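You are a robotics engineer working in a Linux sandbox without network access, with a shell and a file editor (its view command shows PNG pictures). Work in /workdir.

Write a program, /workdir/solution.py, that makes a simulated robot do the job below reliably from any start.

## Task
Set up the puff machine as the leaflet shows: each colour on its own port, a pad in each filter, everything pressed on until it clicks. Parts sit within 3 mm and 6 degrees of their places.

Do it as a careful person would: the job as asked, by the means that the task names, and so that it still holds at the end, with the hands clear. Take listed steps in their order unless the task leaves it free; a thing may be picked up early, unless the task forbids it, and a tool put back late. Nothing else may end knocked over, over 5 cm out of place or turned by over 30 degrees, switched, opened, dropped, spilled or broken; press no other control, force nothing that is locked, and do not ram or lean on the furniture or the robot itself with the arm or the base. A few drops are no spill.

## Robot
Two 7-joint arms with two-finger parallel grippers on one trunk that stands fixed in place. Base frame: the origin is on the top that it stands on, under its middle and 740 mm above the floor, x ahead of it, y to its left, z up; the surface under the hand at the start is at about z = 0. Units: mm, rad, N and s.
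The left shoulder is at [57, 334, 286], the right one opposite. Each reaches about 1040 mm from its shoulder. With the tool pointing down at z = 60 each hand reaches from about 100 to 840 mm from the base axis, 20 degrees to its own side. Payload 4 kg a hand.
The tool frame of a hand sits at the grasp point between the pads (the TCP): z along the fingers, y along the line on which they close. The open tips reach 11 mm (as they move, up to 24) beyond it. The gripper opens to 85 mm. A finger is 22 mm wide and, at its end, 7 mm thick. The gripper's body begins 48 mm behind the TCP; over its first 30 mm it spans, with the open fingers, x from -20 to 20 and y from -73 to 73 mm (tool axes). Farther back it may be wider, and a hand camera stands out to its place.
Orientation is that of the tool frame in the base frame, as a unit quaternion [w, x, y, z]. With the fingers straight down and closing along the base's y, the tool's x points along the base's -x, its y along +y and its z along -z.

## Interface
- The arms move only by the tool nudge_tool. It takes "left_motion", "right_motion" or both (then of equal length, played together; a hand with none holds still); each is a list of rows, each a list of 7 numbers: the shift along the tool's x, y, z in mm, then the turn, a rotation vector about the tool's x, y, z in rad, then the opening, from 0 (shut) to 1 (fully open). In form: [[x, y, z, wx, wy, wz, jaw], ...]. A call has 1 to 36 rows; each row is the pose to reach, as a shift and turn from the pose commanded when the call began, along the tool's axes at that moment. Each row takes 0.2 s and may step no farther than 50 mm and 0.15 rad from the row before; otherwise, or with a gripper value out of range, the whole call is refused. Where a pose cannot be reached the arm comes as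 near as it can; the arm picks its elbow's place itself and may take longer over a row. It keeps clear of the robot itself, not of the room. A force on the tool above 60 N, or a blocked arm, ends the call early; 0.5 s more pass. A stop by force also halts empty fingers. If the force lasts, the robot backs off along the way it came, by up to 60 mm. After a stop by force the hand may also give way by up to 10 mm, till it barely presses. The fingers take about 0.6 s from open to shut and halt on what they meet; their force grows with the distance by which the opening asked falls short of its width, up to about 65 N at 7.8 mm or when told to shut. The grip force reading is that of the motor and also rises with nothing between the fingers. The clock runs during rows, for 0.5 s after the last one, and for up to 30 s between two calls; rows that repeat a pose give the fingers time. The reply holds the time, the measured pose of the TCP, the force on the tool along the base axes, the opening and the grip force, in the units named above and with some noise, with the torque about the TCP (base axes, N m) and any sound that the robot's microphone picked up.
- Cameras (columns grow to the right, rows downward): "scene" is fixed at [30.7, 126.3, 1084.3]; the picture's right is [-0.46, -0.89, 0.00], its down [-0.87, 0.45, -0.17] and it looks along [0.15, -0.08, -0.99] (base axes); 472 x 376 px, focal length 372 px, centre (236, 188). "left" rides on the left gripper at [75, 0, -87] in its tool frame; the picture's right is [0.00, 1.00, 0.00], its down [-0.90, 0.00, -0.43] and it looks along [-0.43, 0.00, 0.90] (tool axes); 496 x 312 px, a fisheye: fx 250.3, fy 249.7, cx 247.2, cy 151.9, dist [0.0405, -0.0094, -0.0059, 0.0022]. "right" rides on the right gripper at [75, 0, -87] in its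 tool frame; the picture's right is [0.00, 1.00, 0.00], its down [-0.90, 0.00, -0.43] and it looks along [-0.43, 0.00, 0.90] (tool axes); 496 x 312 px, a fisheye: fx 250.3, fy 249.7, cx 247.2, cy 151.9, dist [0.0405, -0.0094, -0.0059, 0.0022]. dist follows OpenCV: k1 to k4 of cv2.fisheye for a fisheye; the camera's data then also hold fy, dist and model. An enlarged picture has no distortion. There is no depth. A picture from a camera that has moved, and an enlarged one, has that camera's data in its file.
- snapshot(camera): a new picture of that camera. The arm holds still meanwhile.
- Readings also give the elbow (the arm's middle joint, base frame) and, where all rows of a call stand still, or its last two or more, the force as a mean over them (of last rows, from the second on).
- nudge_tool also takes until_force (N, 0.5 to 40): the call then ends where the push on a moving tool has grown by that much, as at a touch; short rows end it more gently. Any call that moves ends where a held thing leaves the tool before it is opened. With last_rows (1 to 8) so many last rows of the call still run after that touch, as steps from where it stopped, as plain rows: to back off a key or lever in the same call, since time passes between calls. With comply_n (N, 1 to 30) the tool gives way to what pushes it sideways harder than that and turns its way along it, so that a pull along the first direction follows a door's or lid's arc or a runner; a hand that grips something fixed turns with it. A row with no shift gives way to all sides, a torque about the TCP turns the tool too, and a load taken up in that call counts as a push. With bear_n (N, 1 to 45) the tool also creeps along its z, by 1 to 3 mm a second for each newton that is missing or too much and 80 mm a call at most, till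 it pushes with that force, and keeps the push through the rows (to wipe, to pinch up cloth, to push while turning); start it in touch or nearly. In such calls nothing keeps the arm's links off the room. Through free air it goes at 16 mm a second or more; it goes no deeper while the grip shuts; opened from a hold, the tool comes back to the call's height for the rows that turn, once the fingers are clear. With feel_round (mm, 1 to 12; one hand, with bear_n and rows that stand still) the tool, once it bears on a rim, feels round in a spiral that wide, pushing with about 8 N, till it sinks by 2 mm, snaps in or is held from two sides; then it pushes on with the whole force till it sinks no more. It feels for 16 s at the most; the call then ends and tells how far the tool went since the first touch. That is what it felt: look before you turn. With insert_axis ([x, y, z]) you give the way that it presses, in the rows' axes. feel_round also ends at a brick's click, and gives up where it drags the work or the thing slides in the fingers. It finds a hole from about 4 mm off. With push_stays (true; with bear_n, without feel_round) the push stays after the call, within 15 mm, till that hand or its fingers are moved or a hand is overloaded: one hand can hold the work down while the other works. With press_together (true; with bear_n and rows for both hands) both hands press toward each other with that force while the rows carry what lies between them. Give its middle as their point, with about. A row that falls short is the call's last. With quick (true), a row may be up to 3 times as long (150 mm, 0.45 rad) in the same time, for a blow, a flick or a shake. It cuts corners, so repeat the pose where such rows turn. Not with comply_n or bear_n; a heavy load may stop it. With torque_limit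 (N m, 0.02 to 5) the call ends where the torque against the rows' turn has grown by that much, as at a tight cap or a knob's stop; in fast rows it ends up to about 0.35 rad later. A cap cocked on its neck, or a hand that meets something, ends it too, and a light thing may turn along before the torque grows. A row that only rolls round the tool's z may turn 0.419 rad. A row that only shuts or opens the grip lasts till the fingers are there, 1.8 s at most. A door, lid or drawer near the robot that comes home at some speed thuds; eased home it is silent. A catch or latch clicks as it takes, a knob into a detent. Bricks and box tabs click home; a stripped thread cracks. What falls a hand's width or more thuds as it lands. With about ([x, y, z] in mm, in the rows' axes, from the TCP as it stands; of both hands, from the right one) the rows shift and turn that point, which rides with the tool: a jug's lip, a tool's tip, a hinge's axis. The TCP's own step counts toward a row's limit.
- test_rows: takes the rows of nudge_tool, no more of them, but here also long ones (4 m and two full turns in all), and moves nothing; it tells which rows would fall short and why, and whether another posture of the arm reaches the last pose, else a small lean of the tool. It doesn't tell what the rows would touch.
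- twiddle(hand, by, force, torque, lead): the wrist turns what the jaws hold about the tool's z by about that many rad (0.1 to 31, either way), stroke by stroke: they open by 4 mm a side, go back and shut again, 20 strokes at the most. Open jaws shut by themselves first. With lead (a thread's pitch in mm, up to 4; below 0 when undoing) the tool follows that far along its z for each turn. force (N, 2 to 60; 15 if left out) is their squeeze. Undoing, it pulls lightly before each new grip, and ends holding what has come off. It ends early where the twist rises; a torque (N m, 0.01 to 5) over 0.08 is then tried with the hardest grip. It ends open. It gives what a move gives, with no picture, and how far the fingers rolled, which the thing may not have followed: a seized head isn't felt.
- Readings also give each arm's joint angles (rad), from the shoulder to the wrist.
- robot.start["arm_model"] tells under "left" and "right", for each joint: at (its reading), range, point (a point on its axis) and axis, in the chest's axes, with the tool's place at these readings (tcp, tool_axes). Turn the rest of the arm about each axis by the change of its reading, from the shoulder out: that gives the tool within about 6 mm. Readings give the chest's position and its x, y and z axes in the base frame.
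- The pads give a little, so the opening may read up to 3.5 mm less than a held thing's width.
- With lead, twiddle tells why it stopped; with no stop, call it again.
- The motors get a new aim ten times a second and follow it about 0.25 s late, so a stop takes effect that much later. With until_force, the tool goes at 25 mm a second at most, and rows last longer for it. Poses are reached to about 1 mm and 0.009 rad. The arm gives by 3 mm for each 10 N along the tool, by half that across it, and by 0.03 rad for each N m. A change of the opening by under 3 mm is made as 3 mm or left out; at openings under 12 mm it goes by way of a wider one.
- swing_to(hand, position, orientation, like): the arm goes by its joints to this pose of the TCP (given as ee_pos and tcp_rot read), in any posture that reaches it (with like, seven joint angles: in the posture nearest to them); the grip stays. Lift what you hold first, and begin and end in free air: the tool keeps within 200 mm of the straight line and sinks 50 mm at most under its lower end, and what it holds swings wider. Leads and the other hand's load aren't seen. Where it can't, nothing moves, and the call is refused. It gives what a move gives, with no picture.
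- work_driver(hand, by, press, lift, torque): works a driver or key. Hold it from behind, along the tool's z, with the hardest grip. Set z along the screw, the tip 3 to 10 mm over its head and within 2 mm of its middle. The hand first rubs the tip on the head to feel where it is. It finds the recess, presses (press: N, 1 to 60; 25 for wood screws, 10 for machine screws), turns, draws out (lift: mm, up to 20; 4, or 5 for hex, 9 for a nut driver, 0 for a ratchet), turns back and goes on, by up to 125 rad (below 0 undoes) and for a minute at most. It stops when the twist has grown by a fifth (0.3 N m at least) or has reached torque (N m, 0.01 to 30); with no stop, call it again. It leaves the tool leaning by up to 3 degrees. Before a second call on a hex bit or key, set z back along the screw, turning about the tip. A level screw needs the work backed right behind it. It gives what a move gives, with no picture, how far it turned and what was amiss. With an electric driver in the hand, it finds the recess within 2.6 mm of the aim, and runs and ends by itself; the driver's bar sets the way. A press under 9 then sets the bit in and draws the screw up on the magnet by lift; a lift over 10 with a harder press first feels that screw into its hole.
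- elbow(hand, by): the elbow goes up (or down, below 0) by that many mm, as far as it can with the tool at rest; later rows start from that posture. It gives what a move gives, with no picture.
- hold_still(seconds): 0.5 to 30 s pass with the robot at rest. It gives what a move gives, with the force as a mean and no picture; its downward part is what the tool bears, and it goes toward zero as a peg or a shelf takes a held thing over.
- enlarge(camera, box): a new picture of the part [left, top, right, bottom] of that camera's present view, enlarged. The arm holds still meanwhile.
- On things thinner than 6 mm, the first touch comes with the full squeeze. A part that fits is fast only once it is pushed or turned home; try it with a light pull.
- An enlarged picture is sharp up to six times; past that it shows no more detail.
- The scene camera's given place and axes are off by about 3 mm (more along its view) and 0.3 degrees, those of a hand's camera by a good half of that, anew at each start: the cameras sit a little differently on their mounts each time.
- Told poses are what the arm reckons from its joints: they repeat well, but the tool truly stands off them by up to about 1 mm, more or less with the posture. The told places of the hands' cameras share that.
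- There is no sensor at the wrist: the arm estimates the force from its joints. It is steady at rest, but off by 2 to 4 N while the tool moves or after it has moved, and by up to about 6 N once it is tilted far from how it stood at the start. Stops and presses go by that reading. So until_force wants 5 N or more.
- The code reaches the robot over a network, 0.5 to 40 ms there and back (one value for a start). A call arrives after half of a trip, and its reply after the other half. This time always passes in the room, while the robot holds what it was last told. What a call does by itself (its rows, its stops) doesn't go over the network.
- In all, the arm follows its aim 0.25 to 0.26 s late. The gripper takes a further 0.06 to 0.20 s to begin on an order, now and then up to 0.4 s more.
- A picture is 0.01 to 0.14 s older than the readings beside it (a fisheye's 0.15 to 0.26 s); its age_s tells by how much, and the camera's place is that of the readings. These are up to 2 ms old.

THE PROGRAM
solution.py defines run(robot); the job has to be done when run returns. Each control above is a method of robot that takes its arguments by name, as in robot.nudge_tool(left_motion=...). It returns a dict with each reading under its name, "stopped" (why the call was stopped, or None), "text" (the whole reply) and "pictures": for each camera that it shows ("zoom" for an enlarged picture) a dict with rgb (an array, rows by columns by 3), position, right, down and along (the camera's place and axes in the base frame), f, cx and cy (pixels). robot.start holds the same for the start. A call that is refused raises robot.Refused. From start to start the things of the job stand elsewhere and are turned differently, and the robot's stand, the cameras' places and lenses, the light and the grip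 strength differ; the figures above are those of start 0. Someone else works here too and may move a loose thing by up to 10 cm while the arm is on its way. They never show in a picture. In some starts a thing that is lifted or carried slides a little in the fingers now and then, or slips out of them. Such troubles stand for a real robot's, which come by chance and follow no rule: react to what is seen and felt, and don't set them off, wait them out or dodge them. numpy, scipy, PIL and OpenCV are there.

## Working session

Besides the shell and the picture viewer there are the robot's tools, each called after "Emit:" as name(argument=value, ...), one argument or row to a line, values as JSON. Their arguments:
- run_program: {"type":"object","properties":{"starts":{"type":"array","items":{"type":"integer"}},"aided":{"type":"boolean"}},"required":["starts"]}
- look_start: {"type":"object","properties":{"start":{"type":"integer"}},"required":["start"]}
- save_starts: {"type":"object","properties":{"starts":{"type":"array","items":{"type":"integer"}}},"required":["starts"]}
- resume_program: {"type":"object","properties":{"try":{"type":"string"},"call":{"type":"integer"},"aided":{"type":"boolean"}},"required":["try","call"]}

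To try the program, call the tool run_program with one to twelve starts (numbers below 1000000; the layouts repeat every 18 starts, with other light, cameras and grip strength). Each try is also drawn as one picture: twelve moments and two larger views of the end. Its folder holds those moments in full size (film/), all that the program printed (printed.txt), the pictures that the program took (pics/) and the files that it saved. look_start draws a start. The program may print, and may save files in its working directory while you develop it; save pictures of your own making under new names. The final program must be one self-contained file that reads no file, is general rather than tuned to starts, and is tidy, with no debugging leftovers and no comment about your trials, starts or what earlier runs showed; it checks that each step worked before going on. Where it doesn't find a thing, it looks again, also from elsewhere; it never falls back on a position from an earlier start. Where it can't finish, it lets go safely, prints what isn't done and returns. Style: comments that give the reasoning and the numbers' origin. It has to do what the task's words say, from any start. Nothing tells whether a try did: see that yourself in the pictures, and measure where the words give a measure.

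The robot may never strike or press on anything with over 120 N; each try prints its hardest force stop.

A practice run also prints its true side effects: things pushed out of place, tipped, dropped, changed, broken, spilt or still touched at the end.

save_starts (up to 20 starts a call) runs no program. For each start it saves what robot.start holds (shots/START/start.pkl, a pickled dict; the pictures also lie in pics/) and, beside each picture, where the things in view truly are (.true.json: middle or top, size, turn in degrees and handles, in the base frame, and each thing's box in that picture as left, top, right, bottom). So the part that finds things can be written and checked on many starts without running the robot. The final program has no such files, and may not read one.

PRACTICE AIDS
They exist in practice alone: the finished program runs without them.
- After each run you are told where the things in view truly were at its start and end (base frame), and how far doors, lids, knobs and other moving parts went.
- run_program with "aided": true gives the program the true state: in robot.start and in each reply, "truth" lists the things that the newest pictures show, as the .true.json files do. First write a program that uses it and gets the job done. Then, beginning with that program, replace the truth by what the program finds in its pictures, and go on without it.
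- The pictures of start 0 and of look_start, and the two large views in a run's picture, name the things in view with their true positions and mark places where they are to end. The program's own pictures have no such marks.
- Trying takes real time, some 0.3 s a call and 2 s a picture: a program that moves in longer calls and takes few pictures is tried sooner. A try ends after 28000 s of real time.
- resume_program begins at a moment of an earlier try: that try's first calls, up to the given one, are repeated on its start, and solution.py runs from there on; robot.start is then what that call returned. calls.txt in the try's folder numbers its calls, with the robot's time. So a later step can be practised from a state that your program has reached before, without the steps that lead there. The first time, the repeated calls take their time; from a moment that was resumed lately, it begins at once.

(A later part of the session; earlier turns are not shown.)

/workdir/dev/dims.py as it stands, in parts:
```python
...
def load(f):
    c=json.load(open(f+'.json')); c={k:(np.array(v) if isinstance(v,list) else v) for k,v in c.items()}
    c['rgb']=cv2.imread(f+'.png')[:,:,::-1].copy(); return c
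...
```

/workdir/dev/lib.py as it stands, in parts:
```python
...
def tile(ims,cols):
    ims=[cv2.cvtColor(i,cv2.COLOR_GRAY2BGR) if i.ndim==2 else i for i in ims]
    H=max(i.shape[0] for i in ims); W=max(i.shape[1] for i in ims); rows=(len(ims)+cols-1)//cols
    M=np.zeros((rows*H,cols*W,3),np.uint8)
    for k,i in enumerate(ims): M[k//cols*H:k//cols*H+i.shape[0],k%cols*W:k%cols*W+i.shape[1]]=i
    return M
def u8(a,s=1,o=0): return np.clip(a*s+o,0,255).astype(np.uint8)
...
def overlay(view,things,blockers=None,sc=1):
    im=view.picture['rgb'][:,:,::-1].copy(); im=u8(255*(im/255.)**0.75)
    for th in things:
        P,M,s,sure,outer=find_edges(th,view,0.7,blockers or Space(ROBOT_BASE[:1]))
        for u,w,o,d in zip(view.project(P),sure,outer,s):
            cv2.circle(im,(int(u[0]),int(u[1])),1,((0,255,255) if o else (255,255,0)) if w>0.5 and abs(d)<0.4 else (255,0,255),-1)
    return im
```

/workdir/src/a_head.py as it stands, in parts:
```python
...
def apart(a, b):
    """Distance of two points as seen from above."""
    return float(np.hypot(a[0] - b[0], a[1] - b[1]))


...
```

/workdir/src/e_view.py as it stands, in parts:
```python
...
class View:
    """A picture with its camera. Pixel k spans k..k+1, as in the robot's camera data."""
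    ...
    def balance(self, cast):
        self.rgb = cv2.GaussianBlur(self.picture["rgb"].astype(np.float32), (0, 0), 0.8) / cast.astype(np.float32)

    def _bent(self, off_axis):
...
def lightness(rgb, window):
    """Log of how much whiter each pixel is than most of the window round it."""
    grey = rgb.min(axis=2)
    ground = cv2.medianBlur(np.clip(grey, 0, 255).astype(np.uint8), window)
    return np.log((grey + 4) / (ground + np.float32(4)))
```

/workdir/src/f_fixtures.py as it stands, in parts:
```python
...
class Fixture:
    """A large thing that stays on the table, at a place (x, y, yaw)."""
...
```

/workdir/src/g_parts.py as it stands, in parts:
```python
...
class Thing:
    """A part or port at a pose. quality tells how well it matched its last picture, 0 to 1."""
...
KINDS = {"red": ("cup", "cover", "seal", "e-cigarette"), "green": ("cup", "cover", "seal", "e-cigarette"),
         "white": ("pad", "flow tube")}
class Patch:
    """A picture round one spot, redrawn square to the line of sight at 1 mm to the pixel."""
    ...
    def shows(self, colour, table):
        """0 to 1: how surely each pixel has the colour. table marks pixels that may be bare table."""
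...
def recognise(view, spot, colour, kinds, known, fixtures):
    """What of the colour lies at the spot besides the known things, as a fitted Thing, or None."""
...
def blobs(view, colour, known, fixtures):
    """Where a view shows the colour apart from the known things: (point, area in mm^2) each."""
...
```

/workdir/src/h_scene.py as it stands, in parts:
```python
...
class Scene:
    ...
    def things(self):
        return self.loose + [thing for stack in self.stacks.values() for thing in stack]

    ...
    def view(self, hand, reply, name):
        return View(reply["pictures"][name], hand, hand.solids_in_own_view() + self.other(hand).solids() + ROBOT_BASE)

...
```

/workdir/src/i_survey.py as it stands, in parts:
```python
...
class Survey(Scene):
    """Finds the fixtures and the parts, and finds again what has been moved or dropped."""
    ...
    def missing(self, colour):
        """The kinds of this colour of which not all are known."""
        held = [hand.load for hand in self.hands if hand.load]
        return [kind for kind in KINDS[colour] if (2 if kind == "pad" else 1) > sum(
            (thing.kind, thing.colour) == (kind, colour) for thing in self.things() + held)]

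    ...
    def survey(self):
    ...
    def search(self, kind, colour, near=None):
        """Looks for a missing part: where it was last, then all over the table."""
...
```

Emit:
run_program(
  starts=[2,3,4,5,6,8],
  aided=true,
)

```text
start 2: the program ran to its end; ended at 175 s after 83 calls; force stops 0; side effects: none; picture: runs/013_start2/film.png
truly, at the start (base frame, mm): filter pad middle [810.0, 112.0, 7.0], turned 59.0 degrees; filter pad middle [196.0, 82.0, 7.0], turned 126.0 degrees; green filter cup middle [722.0, -94.0, 15.0], turned 15.0 degrees; green filter cover middle [532.0, 208.0, 15.0], turned -65.0 degrees; green seal middle [596.0, -22.0, 9.0], turned 82.0 degrees; green e-cigarette middle [910.0, 7.0, 56.0], turned 174.0 degrees; red filter cup middle [646.0, 109.0, 15.0], turned 165.0 degrees; red filter cover middle [916.0, -159.0, 15.0], turned 156.0 degrees; red seal middle [706.0, 56.0, 9.0], turned 43.0 degrees; red e-cigarette middle [209.0, -109.0, 56.0], turned -155.0 degrees; flow tube middle [168.0, -128.0, 58.0], turned -155.0 degrees; puff machine leaflet middle [602.0, -278.0, 133.0], turned 169.0 degrees; parts block middle [249.0, -90.0, 12.0], turned -155.0 degrees
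truly, at the end (base frame, mm): filter pad middle [810.0, 112.0, 7.0], turned 59.0 degrees; filter pad middle [196.0, 82.0, 7.0], turned 126.0 degrees; green filter cup middle [722.0, -94.0, 15.0], turned 15.0 degrees; green filter cover middle [532.0, 208.0, 15.0], turned -65.0 degrees; green e-cigarette middle [910.0, 7.0, 56.0], turned 174.0 degrees; red filter cup middle [646.0, 109.0, 15.0], turned 165.0 degrees; red filter cover middle [916.0, -159.0, 15.0], turned 156.0 degrees; red seal middle [706.0, 56.0, 9.0], turned 43.0 degrees; red e-cigarette middle [209.0, -109.0, 56.0], turned -155.0 degrees; flow tube middle [168.0, -128.0, 58.0], turned -155.0 degrees; parts block middle [865.0, 12.0, 12.0], turned 174.0 degrees; puff machine leaflet middle [602.0, -278.0, 133.0], turned 169.0 degrees
cpu 40 [[1.1233, 0.9955, -0.0585, 0.0002, 0.0047, -0.0026], [-1.497, 2.2083, -7.7797, 0.0037, -0.0002, 0.0005]] ['machine', 'leaflet', 'block', 'block']
red e-cigarette q0.85 tilt 0/0 d[-3.4, 0.8, -0.0]
flow tube q0.84 tilt 0/0 d[-3.1, 0.5, -0.0]
green e-cigarette q0.74 tilt 0/0 d[-2.4, 0.6, -0.0]
red cover q0.74 tilt 0/0 d[-1.8, 0.1, -0.5]
red cup q0.74 tilt 0/0 d[-1.7, -0.2, -0.5]
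red seal q0.84 tilt 89/90 d[-0.8, -2.0, 0.6]
green cover q0.77 tilt 0/0 d[-2.6, -0.9, -0.5]
green cup q0.75 tilt 0/0 d[-2.1, 1.3, -0.5]
green seal q0.80 tilt 87/90 d[-2.0, -1.9, 0.7]
pad q0.74 tilt 0/0 d[-2.9, -2.3, -0.0]
pad q0.74 tilt 0/0 d[-2.7, 0.1, -0.0]

start 3: the program ran to its end; ended at 162 s after 76 calls; force stops 0; side effects: none; picture: runs/013_start3/film.png
truly, at the start (base frame, mm): filter pad middle [508.0, 16.0, 7.0], turned 128.0 degrees; filter pad middle [211.0, -300.0, 7.0], turned 155.0 degrees; green filter cup middle [516.0, 65.0, 15.0], turned 172.0 degrees; green filter cover middle [465.0, -137.0, 15.0], turned -27.0 degrees; green seal middle [420.0, -368.0, 10.0], turned 90.0 degrees; green e-cigarette middle [274.0, 344.0, 56.0], turned -69.0 degrees; red filter cup middle [474.0, -30.0, 15.0], turned -39.0 degrees; red filter cover middle [219.0, -57.0, 15.0], turned -161.0 degrees; red seal middle [283.0, 428.0, 9.0], turned 29.0 degrees; red e-cigarette middle [342.0, -364.0, 56.0], turned -96.0 degrees; flow tube middle [337.0, -409.0, 58.0], turned -96.0 degrees; parts block middle [290.0, 302.0, 12.0], turned -69.0 degrees; parts block middle [348.0, -320.0, 12.0], turned -96.0 degrees; puff machine leaflet middle [659.0, -39.0, 133.0], turned -90.0 degrees
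truly, at the end (base frame, mm): filter pad middle [508.0, 16.0, 7.0], turned 128.0 degrees; filter pad middle [211.0, -300.0, 7.0], turned 155.0 degrees; green filter cup middle [516.0, 65.0, 15.0], turned 172.0 degrees; green filter cover middle [465.0, -137.0, 15.0], turned -27.0 degrees; green seal middle [420.0, -368.0, 10.0], turned 90.0 degrees; green e-cigarette middle [274.0, 344.0, 56.0], turned -69.0 degrees; red filter cup middle [474.0, -30.0, 15.0], turned -39.0 degrees; red filter cover middle [219.0, -57.0, 15.0], turned -161.0 degrees; red e-cigarette middle [342.0, -364.0, 56.0], turned -96.0 degrees; flow tube middle [337.0, -409.0, 58.0], turned -96.0 degrees; parts block middle [348.0, -320.0, 12.0], turned -96.0 degrees; parts block middle [290.0, 302.0, 12.0], turned -69.0 degrees
cpu 37 [[3.83, -0.1134, 0.1954, 0.0017, -0.0078, -0.0001], [0.5171, -2.0458, -3.7849, -0.0054, 0.003, 0.0005]] ['machine', 'leaflet', 'block', 'block']
green e-cigarette q0.70 tilt 0/0 d[1.6, -0.4, 0.0]
red e-cigarette q0.56 tilt 0/0 d[1.6, 0.8, -0.0]
flow tube q0.62 tilt 1/0 d[1.3, 0.6, 0.0]
red cover q0.68 tilt 0/0 d[-0.0, 0.1, -0.5]
red cup q0.71 tilt 0/0 d[-0.1, -0.1, -0.5]
red seal q0.83 tilt 90/90 d[1.7, 0.1, 0.5]
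green cover q0.75 tilt 0/0 d[0.5, -3.9, -0.5]
green cup q0.76 tilt 34/34 d[2.2, -0.0, 0.4]
pad q0.78 tilt 0/0 d[2.1, -0.0, -0.0]
green seal q0.88 tilt 91/90 d[4.7, 0.5, -0.3]
pad q0.71 tilt 0/0 d[-0.5, 0.3, -0.0]

start 4: the program ran to its end; ended at 156 s after 77 calls; force stops 0; side effects: none; picture: runs/013_start4/film.png
truly, at the start (base frame, mm): filter pad middle [139.0, 274.0, 7.0], turned 132.0 degrees; filter pad middle [260.0, -237.0, 7.0], turned -122.0 degrees; green filter cup middle [354.0, 247.0, 16.0], turned -166.0 degrees; green filter cover middle [169.0, 188.0, 15.0], turned -83.0 degrees; green seal middle [346.0, -362.0, 10.0], turned 12.0 degrees; green e-cigarette middle [330.0, 412.0, 56.0], turned -76.0 degrees; red filter cup middle [267.0, -324.0, 15.0], turned 41.0 degrees; red filter cover middle [459.0, 129.0, 15.0], turned -40.0 degrees; red seal middle [195.0, 375.0, 9.0], turned -68.0 degrees; red e-cigarette middle [482.0, -102.0, 56.0], turned -69.0 degrees; flow tube middle [497.0, -145.0, 58.0], turned -69.0 degrees; parts block middle [466.0, -60.0, 12.0], turned -69.0 degrees; puff machine leaflet middle [653.0, 85.0, 133.0], turned -87.0 degrees; parts block middle [341.0, 368.0, 12.0], turned -76.0 degrees
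truly, at the end (base frame, mm): filter pad middle [139.0, 274.0, 7.0], turned 132.0 degrees; filter pad middle [260.0, -237.0, 7.0], turned -122.0 degrees; green filter cup middle [354.0, 247.0, 16.0], turned -166.0 degrees; green filter cover middle [169.0, 188.0, 15.0], turned -83.0 degrees; green seal middle [346.0, -362.0, 10.0], turned 12.0 degrees; green e-cigarette middle [330.0, 412.0, 56.0], turned -76.0 degrees; red filter cup middle [267.0, -324.0, 15.0], turned 41.0 degrees; red filter cover middle [459.0, 129.0, 15.0], turned -40.0 degrees; red seal middle [195.0, 375.0, 9.0], turned -68.0 degrees; red e-cigarette middle [482.0, -102.0, 56.0], turned -69.0 degrees; flow tube middle [497.0, -145.0, 58.0], turned -69.0 degrees; parts block middle [341.0, 368.0, 12.0], turned -76.0 degrees; parts block middle [466.0, -60.0, 12.0], turned -69.0 degrees
cpu 39 [[-2.1445, -2.8285, -2.5051, -0.0056, -0.0009, -0.0016], [0.3868, 1.3429, -2.2161, -0.0014, 0.0013, -0.0009]] ['machine', 'leaflet', 'block', 'block']
green e-cigarette q0.81 tilt 0/0 d[-1.3, -1.1, -0.0]
red e-cigarette q0.78 tilt 0/0 d[-2.4, -2.5, -0.0]
flow tube q0.79 tilt 0/0 d[-1.4, -2.1, -0.0]
red cover q0.87 tilt 0/0 d[-0.9, 1.0, -0.5]
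red cup q0.78 tilt 0/0 d[-0.9, -0.2, -0.5]
red seal q0.80 tilt 91/90 d[-0.1, 0.3, 0.6]
green cover q0.76 tilt 0/0 d[-0.5, 0.5, -0.5]
green cup q0.66 tilt 21/37 d[-0.9, -0.6, -0.5]
green seal q0.87 tilt 89/90 d[-1.1, -1.7, -0.5]
pad q0.73 tilt 0/0 d[-0.4, -0.5, -0.0]
pad q0.82 tilt 0/0 d[0.7, -0.1, -0.0]

start 5: the program ran to its end; ended at 166 s after 79 calls; force stops 0; side effects: none; picture: runs/013_start5/film.png
truly, at the start (base frame, mm): filter pad middle [112.0, 200.0, 7.0], turned 67.0 degrees; filter pad middle [184.0, -181.0, 7.0], turned 121.0 degrees; green filter cup middle [435.0, -23.0, 15.0], turned 33.0 degrees; green filter cover middle [437.0, 99.0, 15.0], turned 138.0 degrees; green seal middle [324.0, -67.0, 9.0], turned -49.0 degrees; green e-cigarette middle [331.0, 403.0, 56.0], turned -98.0 degrees; red filter cup middle [232.0, -46.0, 15.0], turned -169.0 degrees; red filter cover middle [440.0, 310.0, 15.0], turned -153.0 degrees; red seal middle [171.0, 192.0, 9.0], turned 0.0 degrees; red e-cigarette middle [292.0, -265.0, 56.0], turned -82.0 degrees; flow tube middle [298.0, -310.0, 58.0], turned -82.0 degrees; puff machine leaflet middle [611.0, 167.0, 133.0], turned -83.0 degrees; parts block middle [325.0, 359.0, 12.0], turned -98.0 degrees; parts block middle [285.0, -221.0, 12.0], turned -82.0 degrees
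truly, at the end (base frame, mm): filter pad middle [112.0, 200.0, 7.0], turned 67.0 degrees; filter pad middle [184.0, -181.0, 7.0], turned 121.0 degrees; green filter cup middle [435.0, -23.0, 15.0], turned 33.0 degrees; green filter cover middle [437.0, 99.0, 15.0], turned 138.0 degrees; green seal middle [324.0, -67.0, 9.0], turned -49.0 degrees; green e-cigarette middle [331.0, 403.0, 56.0], turned -98.0 degrees; red filter cup middle [232.0, -46.0, 15.0], turned -169.0 degrees; red filter cover middle [440.0, 310.0, 15.0], turned -153.0 degrees; red seal middle [171.0, 192.0, 9.0], turned 0.0 degrees; red e-cigarette middle [292.0, -265.0, 56.0], turned -82.0 degrees; flow tube middle [298.0, -310.0, 58.0], turned -82.0 degrees; parts block middle [285.0, -221.0, 12.0], turned -82.0 degrees
cpu 43 [[0.586, -0.6882, 0.5511, -0.0013, -0.0021, -0.0006], [2.4709, -0.6674, -6.3266, 0.001, 0.0001, 0.0008]] ['machine', 'leaflet', 'block', 'block']
green e-cigarette q0.81 tilt 0/0 d[-1.3, 2.0, -0.0]
red e-cigarette q0.82 tilt 0/0 d[-0.0, 2.6, 0.0]
flow tube q0.75 tilt 0/0 d[-0.1, 2.9, -0.0]
red cover q0.76 tilt 0/0 d[-1.7, 2.2, -0.5]
red cup q0.78 tilt 0/0 d[0.1, 3.3, -0.5]
red seal q0.85 tilt 91/90 d[-0.7, 2.9, 0.6]
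green cover q0.74 tilt 0/0 d[-0.9, 2.6, -0.5]
green cup q0.77 tilt 0/0 d[0.1, 2.6, -0.5]
green seal q0.90 tilt 90/90 d[-0.9, 2.8, 0.6]
pad q0.77 tilt 0/0 d[-1.6, 2.6, -0.0]
pad q0.73 tilt 0/0 d[0.4, 2.7, -0.0]

start 6: the program ran to its end; ended at 381 s after 175 calls; force stops 0; side effects: none; picture: runs/013_start6/film.png
truly, at the start (base frame, mm): filter pad middle [175.0, 218.0, 7.0], turned -147.0 degrees; filter pad middle [188.0, -18.0, 7.0], turned 52.0 degrees; green filter cup middle [208.0, 211.0, 15.0], turned -49.0 degrees; green filter cover middle [425.0, 57.0, 15.0], turned -158.0 degrees; green seal middle [345.0, -348.0, 10.0], turned 121.0 degrees; green e-cigarette middle [363.0, 434.0, 56.0], turned -85.0 degrees; red filter cup middle [211.0, 92.0, 15.0], turned 97.0 degrees; red filter cover middle [195.0, 498.0, 15.0], turned 60.0 degrees; red seal middle [446.0, 231.0, 9.0], turned 168.0 degrees; red e-cigarette middle [453.0, -186.0, 56.0], turned -52.0 degrees; flow tube middle [481.0, -222.0, 58.0], turned -52.0 degrees; puff machine leaflet middle [576.0, 177.0, 133.0], turned -89.0 degrees; parts block middle [367.0, 389.0, 12.0], turned -85.0 degrees; parts block middle [425.0, -151.0, 12.0], turned -52.0 degrees
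truly, at the end (base frame, mm): filter pad middle [175.0, 218.0, 7.0], turned -147.0 degrees; filter pad middle [188.0, -18.0, 7.0], turned 52.0 degrees; green filter cup middle [208.0, 211.0, 15.0], turned -49.0 degrees; green filter cover middle [425.0, 57.0, 15.0], turned -158.0 degrees; green seal middle [345.0, -348.0, 10.0], turned 121.0 degrees; green e-cigarette middle [363.0, 434.0, 56.0], turned -85.0 degrees; red filter cup middle [211.0, 92.0, 15.0], turned 97.0 degrees; red filter cover middle [195.0, 498.0, 15.0], turned 60.0 degrees; red seal middle [446.0, 231.0, 9.0], turned 168.0 degrees; red e-cigarette middle [453.0, -186.0, 56.0], turned -52.0 degrees; flow tube middle [481.0, -222.0, 58.0], turned -52.0 degrees; parts block middle [367.0, 389.0, 12.0], turned -85.0 degrees
search pad white
cpu 82 [[-0.6128, 0.7985, 0.9206, -0.0015, -0.0037, -0.0013], [0.8015, 0.8176, 0.9147, 0.0016, -0.0068, -0.001]] ['machine', 'leaflet', 'block', 'block']
green e-cigarette q0.82 tilt 0/0 d[-1.9, -0.2, -0.0]
red e-cigarette q0.70 tilt 0/0 d[-1.9, -0.9, 0.0]
flow tube q0.63 tilt 1/0 d[-0.6, 0.4, 0.0]
red cover q0.80 tilt 0/0 d[-0.8, -0.6, -0.5]
red cup q0.79 tilt 0/0 d[0.1, -0.0, -0.5]
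red seal q0.84 tilt 91/90 d[-0.1, -0.3, 0.8]
green cover q0.75 tilt 0/0 d[-0.6, 0.1, -0.5]
green cup q0.84 tilt 8/6 d[-1.0, -1.1, 0.1]
pad q0.62 tilt 5/0 d[1.1, -1.9, 1.7]
green seal q0.81 tilt 89/90 d[0.5, 0.4, -0.4]

start 8: the program ran to its end; ended at 176 s after 81 calls; force stops 0; side effects: none; picture: runs/013_start8/film.png
truly, at the start (base frame, mm): filter pad middle [126.0, 160.0, 7.0], turned 164.0 degrees; filter pad middle [355.0, -408.0, 7.0], turned -151.0 degrees; green filter cup middle [246.0, 319.0, 15.0], turned 51.0 degrees; green filter cover middle [96.0, -450.0, 15.0], turned 120.0 degrees; green seal middle [217.0, -297.0, 9.0], turned 18.0 degrees; green e-cigarette middle [347.0, 244.0, 56.0], turned -92.0 degrees; red filter cup middle [357.0, -512.0, 15.0], turned -1.0 degrees; red filter cover middle [160.0, -10.0, 15.0], turned -139.0 degrees; red seal middle [420.0, -16.0, 9.0], turned 7.0 degrees; red e-cigarette middle [243.0, -350.0, 56.0], turned -103.0 degrees; flow tube middle [233.0, -394.0, 58.0], turned -103.0 degrees; puff machine leaflet middle [584.0, -12.0, 133.0], turned -99.0 degrees; parts block middle [253.0, -306.0, 12.0], turned -103.0 degrees; parts block middle [346.0, 199.0, 12.0], turned -92.0 degrees
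truly, at the end (base frame, mm): filter pad middle [126.0, 160.0, 7.0], turned 164.0 degrees; filter pad middle [355.0, -408.0, 7.0], turned -151.0 degrees; green filter cup middle [246.0, 319.0, 15.0], turned 51.0 degrees; green filter cover middle [96.0, -450.0, 15.0], turned 120.0 degrees; green seal middle [217.0, -297.0, 9.0], turned 18.0 degrees; green e-cigarette middle [347.0, 244.0, 56.0], turned -92.0 degrees; red filter cup middle [357.0, -512.0, 15.0], turned -1.0 degrees; red filter cover middle [160.0, -10.0, 15.0], turned -139.0 degrees; red seal middle [420.0, -16.0, 9.0], turned 7.0 degrees; red e-cigarette middle [243.0, -350.0, 56.0], turned -103.0 degrees; flow tube middle [233.0, -394.0, 58.0], turned -103.0 degrees; parts block middle [253.0, -306.0, 12.0], turned -103.0 degrees; parts block middle [346.0, 199.0, 12.0], turned -92.0 degrees; puff machine leaflet middle [584.0, -12.0, 133.0], turned -99.0 degrees
cpu 40 [[1.8019, 4.0508, -1.4565, 0.0073, -0.0005, -0.0014], [1.6281, -3.0994, -4.0815, -0.0051, -0.0041, 0.0009]] ['machine', 'leaflet', 'block', 'block']
green e-cigarette q0.83 tilt 0/0 d[-2.3, 1.8, 0.0]
red e-cigarette q0.63 tilt 0/0 d[-0.6, 0.7, -0.0]
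flow tube q0.75 tilt 1/0 d[0.3, 0.6, 0.0]
red cover q0.81 tilt 0/0 d[-1.0, 1.2, -0.5]
red seal q0.87 tilt 88/90 d[-1.8, 0.8, 0.7]
red cup q0.79 tilt 0/0 d[-0.8, -0.5, -0.5]
green cup q0.85 tilt 0/0 d[-0.5, -0.4, -0.5]
green cover q0.81 tilt 0/0 d[-0.3, -0.7, -0.5]
green seal q0.92 tilt 89/90 d[-1.4, -0.7, 0.6]
pad q0.81 tilt 0/0 d[-0.3, -1.0, -0.0]
pad q0.85 tilt 0/0 d[0.0, -1.2, 0.0]
```

```bash
cd /workdir && cat runs/013_start6/pics/0[5-9]*_zoom.json | head -c 900; echo; ls runs/013_start6/pics/*.png | xargs -n1 basename | tr '\n' ' '; python - <<'E'
import json,glob
for r in ['012_start1','013_start2','013_start5']:
    print([json.load(open(f)).get('age_s') for f in sorted(glob.glob(f'/workdir/runs/{r}/pics/*.json'))][:20])
E
cat dev/m.py
```

```text
{"position": [216.7, 69.6, 268.4], "right": [-0.2431, 0.97, -0.0017], "down": [0.8762, 0.2204, 0.4287], "along": [0.4163, 0.1027, -0.9035], "f": 508.1, "cx": 251.0, "cy": 247.6, "age_s": 0.214}{"position": [215.1, 88.4, 267.7], "right": [-0.0456, 0.9989, 0.0071], "down": [0.8997, 0.038, 0.4349], "along": [0.4342, 0.0262, -0.9004], "f": 491.3, "cx": 248.4, "cy": 250.0, "age_s": 0.231}{"position": [181.3, 7.9, 390.6], "right": [-0.5375, 0.8433, -0.0012], "down": [0.7623, 0.4866, 0.4268], "along": [0.3605, 0.2284, -0.9043], "f": 944.7, "cx": 256.9, "cy": 247.3, "age_s": 0.24}{"position": [320.7, -8.7, 267.4], "right": [-0.999, -0.043, 0.0037], "down": [-0.0372, 0.9001, 0.434], "along": [-0.022, 0.4335, -0.9009], "f": 520.5, "cx": 237.8, "cy": 279.1, "age_s": 0.235}{"position": [417.2, 96.2, 268.4], "right": [0.039, -0.9992, 0.0009], "down": [-0.9031, -0.0348, 0.4281], "along": [-0.4278, -0.
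000_left.png 000_right.png 000_scene.png 012_left.png 015_left.png 017_left.png 020_left.png 027_right.png 029_right.png 032_right.png 034_right.png 038_zoom.png 040_zoom.png 043_zoom.png 045_zoom.png 049_zoom.png 051_zoom.png 052_right.png 057_zoom.png 059_zoom.png 061_zoom.png 064_zoom.png 066_zoom.png 068_zoom.png 069_left.png 072_zoom.png 076_zoom.png 080_zoom.png 083_zoom.png 086_zoom.png 088_zoom.png 091_zoom.png 096_zoom.png 098_zoom.png 101_zoom.png 103_zoom.png 105_zoom.png 108_zoom.png 110_zoom.png 114_zoom.png 116_zoom.png 119_zoom.png 121_zoom.png 124_zoom.png 128_zoom.png 130_zoom.png 132_zoom.png 135_zoom.png 139_right.png 142_zoom.png 145_zoom.png 147_zoom.png 151_zoom.png 153_zoom.png 158_zoom.png 161_left.png 164_zoom.png 166_zoom.png 169_zoom.png 171_zoom.png 174_zoom.png 179_zoom.png 183_zoom.png 187_zoom.png 189_right.png 192_right.png 196_left.png 198_left.png 202_right.png 204_right.png 207_left.png 209_left.png [0.17, 0.251, 0.063, 0.178, 0.19, 0.168, 0.19, 0.236, 0.224, 0.236, 0.248, 0.248, 0.249, 0.253, 0.251, 0.249, 0.234, 0.221, 0.185, 0.189]
[0.205, 0.202, 0.089, 0.192, 0.189, 0.195, 0.214, 0.177, 0.173, 0.193, 0.179, 0.204, 0.173, 0.185, 0.171, 0.179, 0.194, 0.178, 0.2, 0.202]
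[0.185, 0.223, 0.054, 0.206, 0.188, 0.209, 0.196, 0.209, 0.196, 0.194, 0.225, 0.223, 0.193, 0.207, 0.223, 0.192, 0.222, 0.203, 0.201, 0.193]
import sys,cv2,numpy as np
# montage: out cols scale files...
out=sys.argv[1]; cols=int(sys.argv[2]); sc=float(sys.argv[3]); fs=sys.argv[4:]
ims=[]
for f in fs:
    im=cv2.imread(f); im=cv2.resize(im,None,fx=sc,fy=sc,interpolation=cv2.INTER_CUBIC if sc>1 else cv2.INTER_AREA)
    cv2.putText(im,'/'.join(f.split('/')[-3::2])[-28:],(3,12),0,0.4,(0,255,255),1); ims.append(im)
H=max(i.shape[0] for i in ims); W=max(i.shape[1] for i in ims)
rows=(len(ims)+cols-1)//cols
M=np.zeros((rows*H,cols*W,3),np.uint8)
for k,i in enumerate(ims): M[k//cols*H:k//cols*H+i.shape[0],k%cols*W:k%cols*W+i.shape[1]]=i
cv2.imwrite(out,M)
```

```bash
cd /workdir && P=runs/013_start6/pics; python dev/m.py /tmp/a.png 5 0.55 $P/0{72,76,80,83,86,88,91,96,98}_zoom.png $P/1{01,03,05,08,10,14,16,19,21,24,28}_zoom.png
```

```text
(no output)
```

View /tmp/a.png

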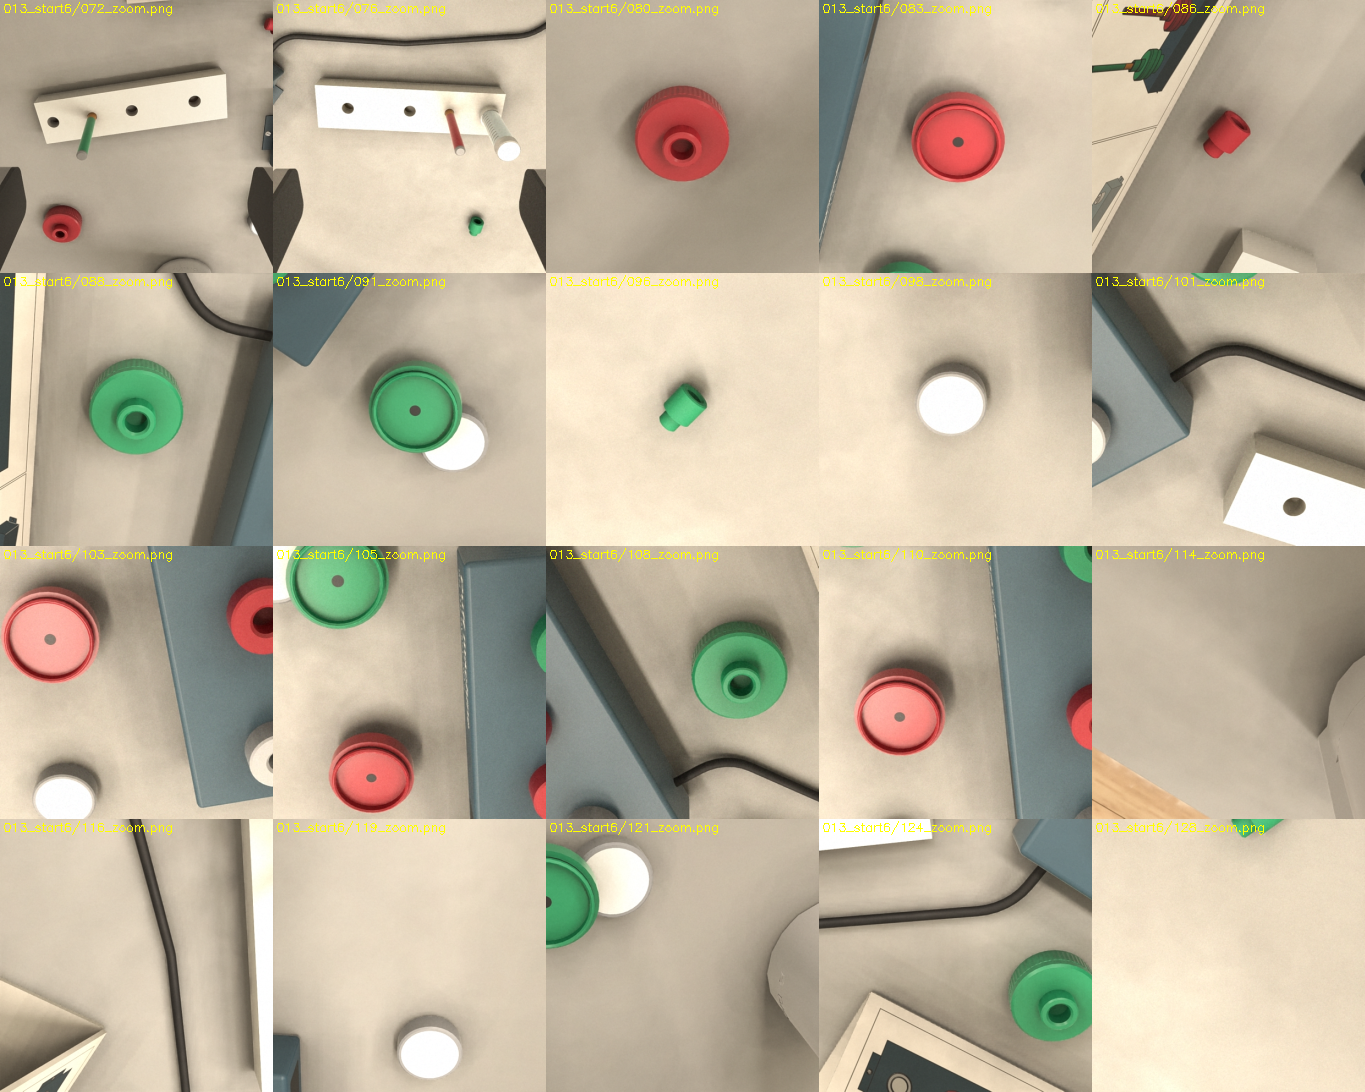

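```bash
cd /workdir && cat > dev/replay.py <<'E'
# offline replay of a logged run: exec after lib
import os
class Diverged(Exception): pass
class Fake:
    class Refused(Exception): pass
    def __init__(s,run,stop=None):
        s.dir=f'/workdir/runs/{run}'; s.log=pickle.load(open(s.dir+'/log.pkl','rb')); s.k=0; s.stop=stop
        files=sorted(f for f in glob.glob(s.dir+'/pics/*.png') if not os.path.basename(f).startswith('000'))
        files.sort(key=lambda f:int(os.path.basename(f).split('_')[0]))
        s.files={}; 
        for k,r in enumerate(s.log[1:],1):
            if r.get('control') in('snapshot','enlarge') and 'refused' not in r: s.files[k]=files.pop(0)
        s.start=s.log[0]
    def reply(s,k):
        r=dict(s.log[k])
        if k in s.files:
            r['pictures']={n:{**p,'rgb':cv2.imread(s.files[k])[:,:,::-1].copy()} for n,p in r['pictures'].items()}
        return r
    def __getattr__(s,n):
        def f(**a):
            s.k+=1
            if s.k>=len(s.log) or (s.stop and s.k>s.stop) or s.log[s.k]['control']!=n: raise Diverged(f'{s.k} {n}')
            if 'refused' in s.log[s.k]: raise s.Refused(s.log[s.k]['refused'])
            return s.reply(s.k)
        return f
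def truth_all(fake):
    T={}
    for r in fake.log:
        for t in r.get('truth',[]): T[(t['name'],tuple(np.round(t['centre'])))]=t
    return list(T.values())
E
cat > dev/cases.py <<'E'
# replays survey runs and stores every take_in case (view, spot, colour, known things, fixtures)
exec(open('/workdir/dev/lib.py').read()); exec(open('/workdir/dev/replay.py').read())
import copy
for run in sys.argv[1:]:
    fake=Fake(run); job=Survey(fake); cases=[]
    orig=Survey.take_in
    def ti(self,view,spot,colour,radius=45):
        cases.append(dict(k=fake.k,file=fake.files[fake.k],pic={a:b for a,b in view.picture.items() if a!='rgb'},err=view.hand.camera_error,cast=view.hand.colour_cast,rs=view.robot_solids,spot=spot,colour=colour,
            known=[(t.kind,t.colour,t.foot,t.axis) for t in self.things()],fix=[(f.kind,f.place,f.size) for f in self.fixtures]))
        return orig(self,view,spot,colour,radius)
    job.take_in=ti.__get__(job)
    try:
        job.survey()
        for colour in KINDS:
            for kind in job.missing(colour): job.search(kind,colour)
    except Diverged as e: print('diverged',e)
    pickle.dump((cases,truth_all(fake)),open(f'/workdir/runs/{run}/cases.pkl','wb')); print(run,len(cases),fake.k,len(fake.log))
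E
(python dev/cases.py 013_start6 012_start1 013_start2 & python dev/cases.py 013_start3 013_start4 013_start5 013_start8; wait) 2>&1 | tail
```

```text
013_start6 44 175 176
012_start1 14 79 80
013_start2 18 83 84
013_start3 16 76 77
013_start4 17 77 78
013_start5 18 79 80
013_start8 17 81 82
```

```bash
cd /workdir && cat > dev/caselib.py <<'E'
exec(open('/workdir/dev/lib.py').read())
class H: pass
def load_case(c):
    h=H(); h.camera_error=c['err']; h.colour_cast=c['cast']
    v=View({**c['pic'],'rgb':cv2.imread(c['file'])[:,:,::-1].copy()},h,c['rs'])
    known=[Thing(*k) for k in c['known']]; fx=[]
    for k,p,s in c['fix']:
        f=Fixture(k,p); f.size=s; fx.append(f)
    return v,known,fx
def cases(run): return pickle.load(open(f'/workdir/runs/{run}/cases.pkl','rb'))
def nearest_truth(T,th):
    name={'cup':'filter cup','cover':'filter cover'}.get(th.kind,th.kind); name={'pad':'filter pad','flow tube':'flow tube'}.get(th.kind,f'{th.colour} {name}')
    T=[t for t in T if t['name']==name]
    return min(T,key=lambda t:apart(t['centre'],th.middle)) if T else None
def desc(th,T):
    if th is None: return 'None'
    t=nearest_truth(T,th); return f'{th} q{th.quality:.2f} tilt {np.degrees(th.tilt):.0f} bottom {th.bottom:.1f}'+(f" /{t['tilt']} d{(th.middle-t['centre']).round(1).tolist()}" if t else '')
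E
cat > /tmp/t.py <<'E'
exec(open('/workdir/dev/caselib.py').read())
C,T=cases('013_start6')
for c in C:
    if c['colour']!='white' or not any(s in c['file'] for s in('098','119','091','121','103')): continue
    v,known,fx=load_case(c); print(c['file'][-12:],c['spot'],[(p,round(a)) for p,a in blobs(v,'white',known,fx)])
    for p,a in blobs(v,'white',known,fx):
        if apart(p,c['spot'])<70:
            th=recognise(v,p,'white',KINDS['white'],known,fx); print('   ',desc(th,T))
    if '098' in c['file']:
        P=Patch(v,c['spot']); sh=P.shows('white',P.framed)
        cv2.imwrite('/tmp/a.png',tile([u8(P.rgb[:,:,::-1]),u8(sh,255),u8(v.rgb[:,:,::-1]),u8(lightness(v.rgb,min(1 + 2 * int(60 * v.f[0] / v.eye[2]), 255)),1000,100)],4)); print(v.rgb[250,240],v.rgb[100,100],c['cast'])
E
python /tmp/t.py
```

```text
091_zoom.png [208.46 212.98  14.  ] [(array([169.9 , 217.27,  14.  ]), 592)]
    pad q0.63 tilt 8 bottom -1.8 /0 d[0.7, -1.2, 0.9]
098_zoom.png [189.67 -18.26  14.  ] [(array([193.1 , -11.36,  14.  ]), 327)]
    None
[233.07 250.98 286.33] [216.53 216.63 217.3 ] [1.09 1.02 0.89]
103_zoom.png [249.24  55.49  14.  ] [(array([261.54,  92.94,  14.  ]), 813)]
    None
119_zoom.png [201.94 -85.45  14.  ] [(array([185.25, -16.21,  14.  ]), 826)]
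121_zoom.png [151.31 273.97  14.  ] []
```

View /tmp/a.png

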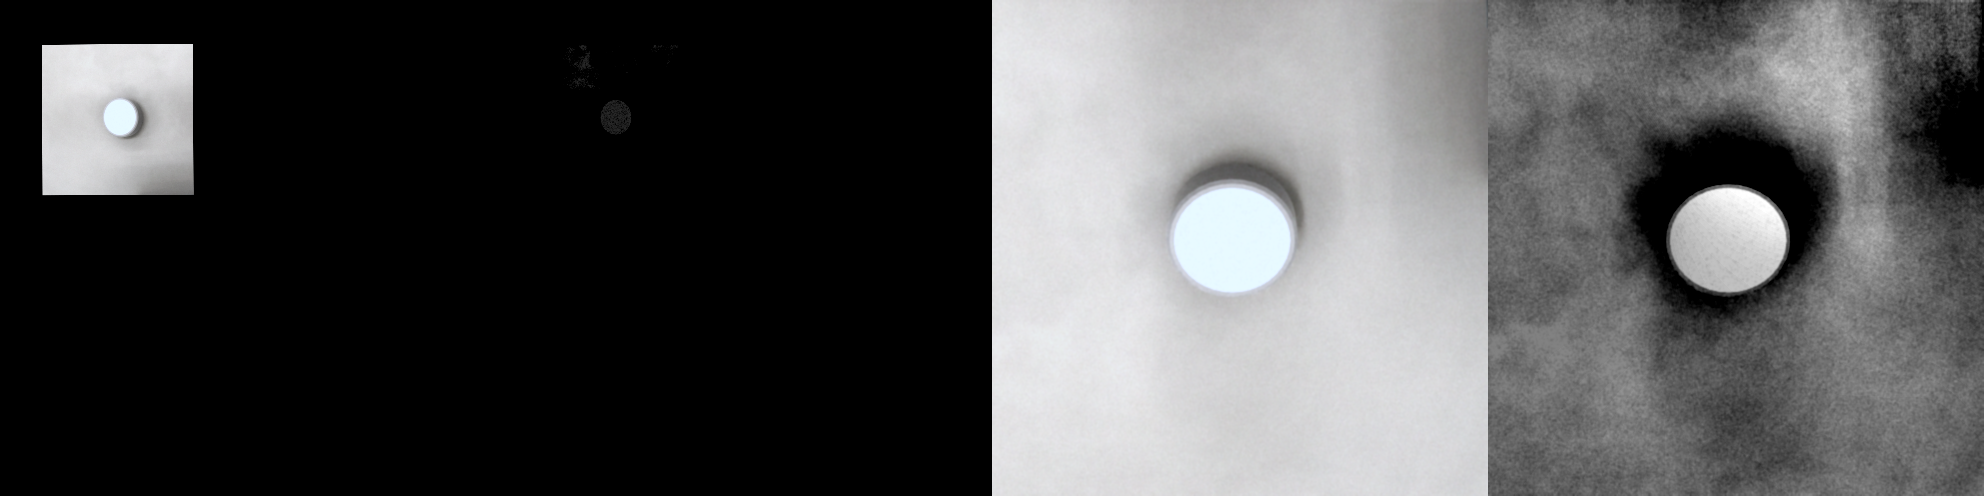

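```bash
cd /workdir && python - <<'E'
import re
p='src/e_view.py'; s=open(p).read()
s=s.replace('''        self.rgb = cv2.GaussianBlur(self.picture["rgb"].astype(np.float32), (0, 0), 0.8) / cast.astype(np.float32)
''','''        raw = cv2.GaussianBlur(self.picture["rgb"].astype(np.float32), (0, 0), 0.8)
        rgb = raw / cast.astype(np.float32)
        # A channel that is clipped at 255 is truly brighter: as bright as the brightest, on white.
        self.rgb = rgb + np.clip((raw - 244) / 8, 0, 1) * (rgb.max(axis=2, keepdims=True) - rgb)
''')
open(p,'w').write(s)
E
cat > /tmp/t.py <<'E'
exec(open('/workdir/dev/caselib.py').read())
ims=[]
for run,col,kind in (('012_start1','green','cup'),('013_start4','green','cup'),('013_start3','green','cup'),('012_start1','red','seal'),('012_start1','white','pad')):
  C,T=cases(run)
  for c in C:
    if c['colour']!=col: continue
    v,known,fx=load_case(c)
    for p,a in blobs(v,col,known,fx):
        if apart(p,c['spot'])<60:
            th=recognise(v,p,col,KINDS[col],known,fx)
            if th and th.kind==kind:
                print(run,c['file'][-12:],desc(th,T),v.eye); ims.append(overlay(v,[th]))
cv2.imwrite('/tmp/a.png',tile(ims,3))
E
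python /tmp/t.py
```

```text
012_start1 090_zoom.png green cup q0.76 tilt 33 bottom -3.7 /34 d[-2.1, -1.3, -3.6] [379.08 139.58 277.94]
012_start1 093_zoom.png green cup q0.63 tilt 168 bottom 12.9 /34 d[-102.6, -544.7, 16.5] [ 302.8  -370.62  357.84]
012_start1 098_zoom.png green cup q0.64 tilt 16 bottom -2.3 /34 d[-0.1, 2.5, -1.9] [167.2   67.73 279.34]
013_start4 089_zoom.png green cup q0.64 tilt 20 bottom -2.1 /37 d[-1.5, 0.3, -2.7] [444.63 156.89 278.48]
013_start3 090_zoom.png green cup q0.80 tilt 34 bottom -2.0 /34 d[3.3, 0.3, -1.7] [398.97  37.09 275.46]
012_start1 088_zoom.png red seal q0.89 tilt 92 bottom 5.4 /90 d[-3.2, -1.9, -7.7] [483.16 143.65 277.94]
012_start1 085_zoom.png pad q0.76 tilt 0 bottom -1.7 /0 d[-1.5, 0.7, -1.6] [ 492.36 -182.87  277.34]
012_start1 088_zoom.png pad q0.67 tilt 5 bottom -6.1 /0 d[-0.1, -0.8, -4.4] [483.16 143.65 277.94]
```

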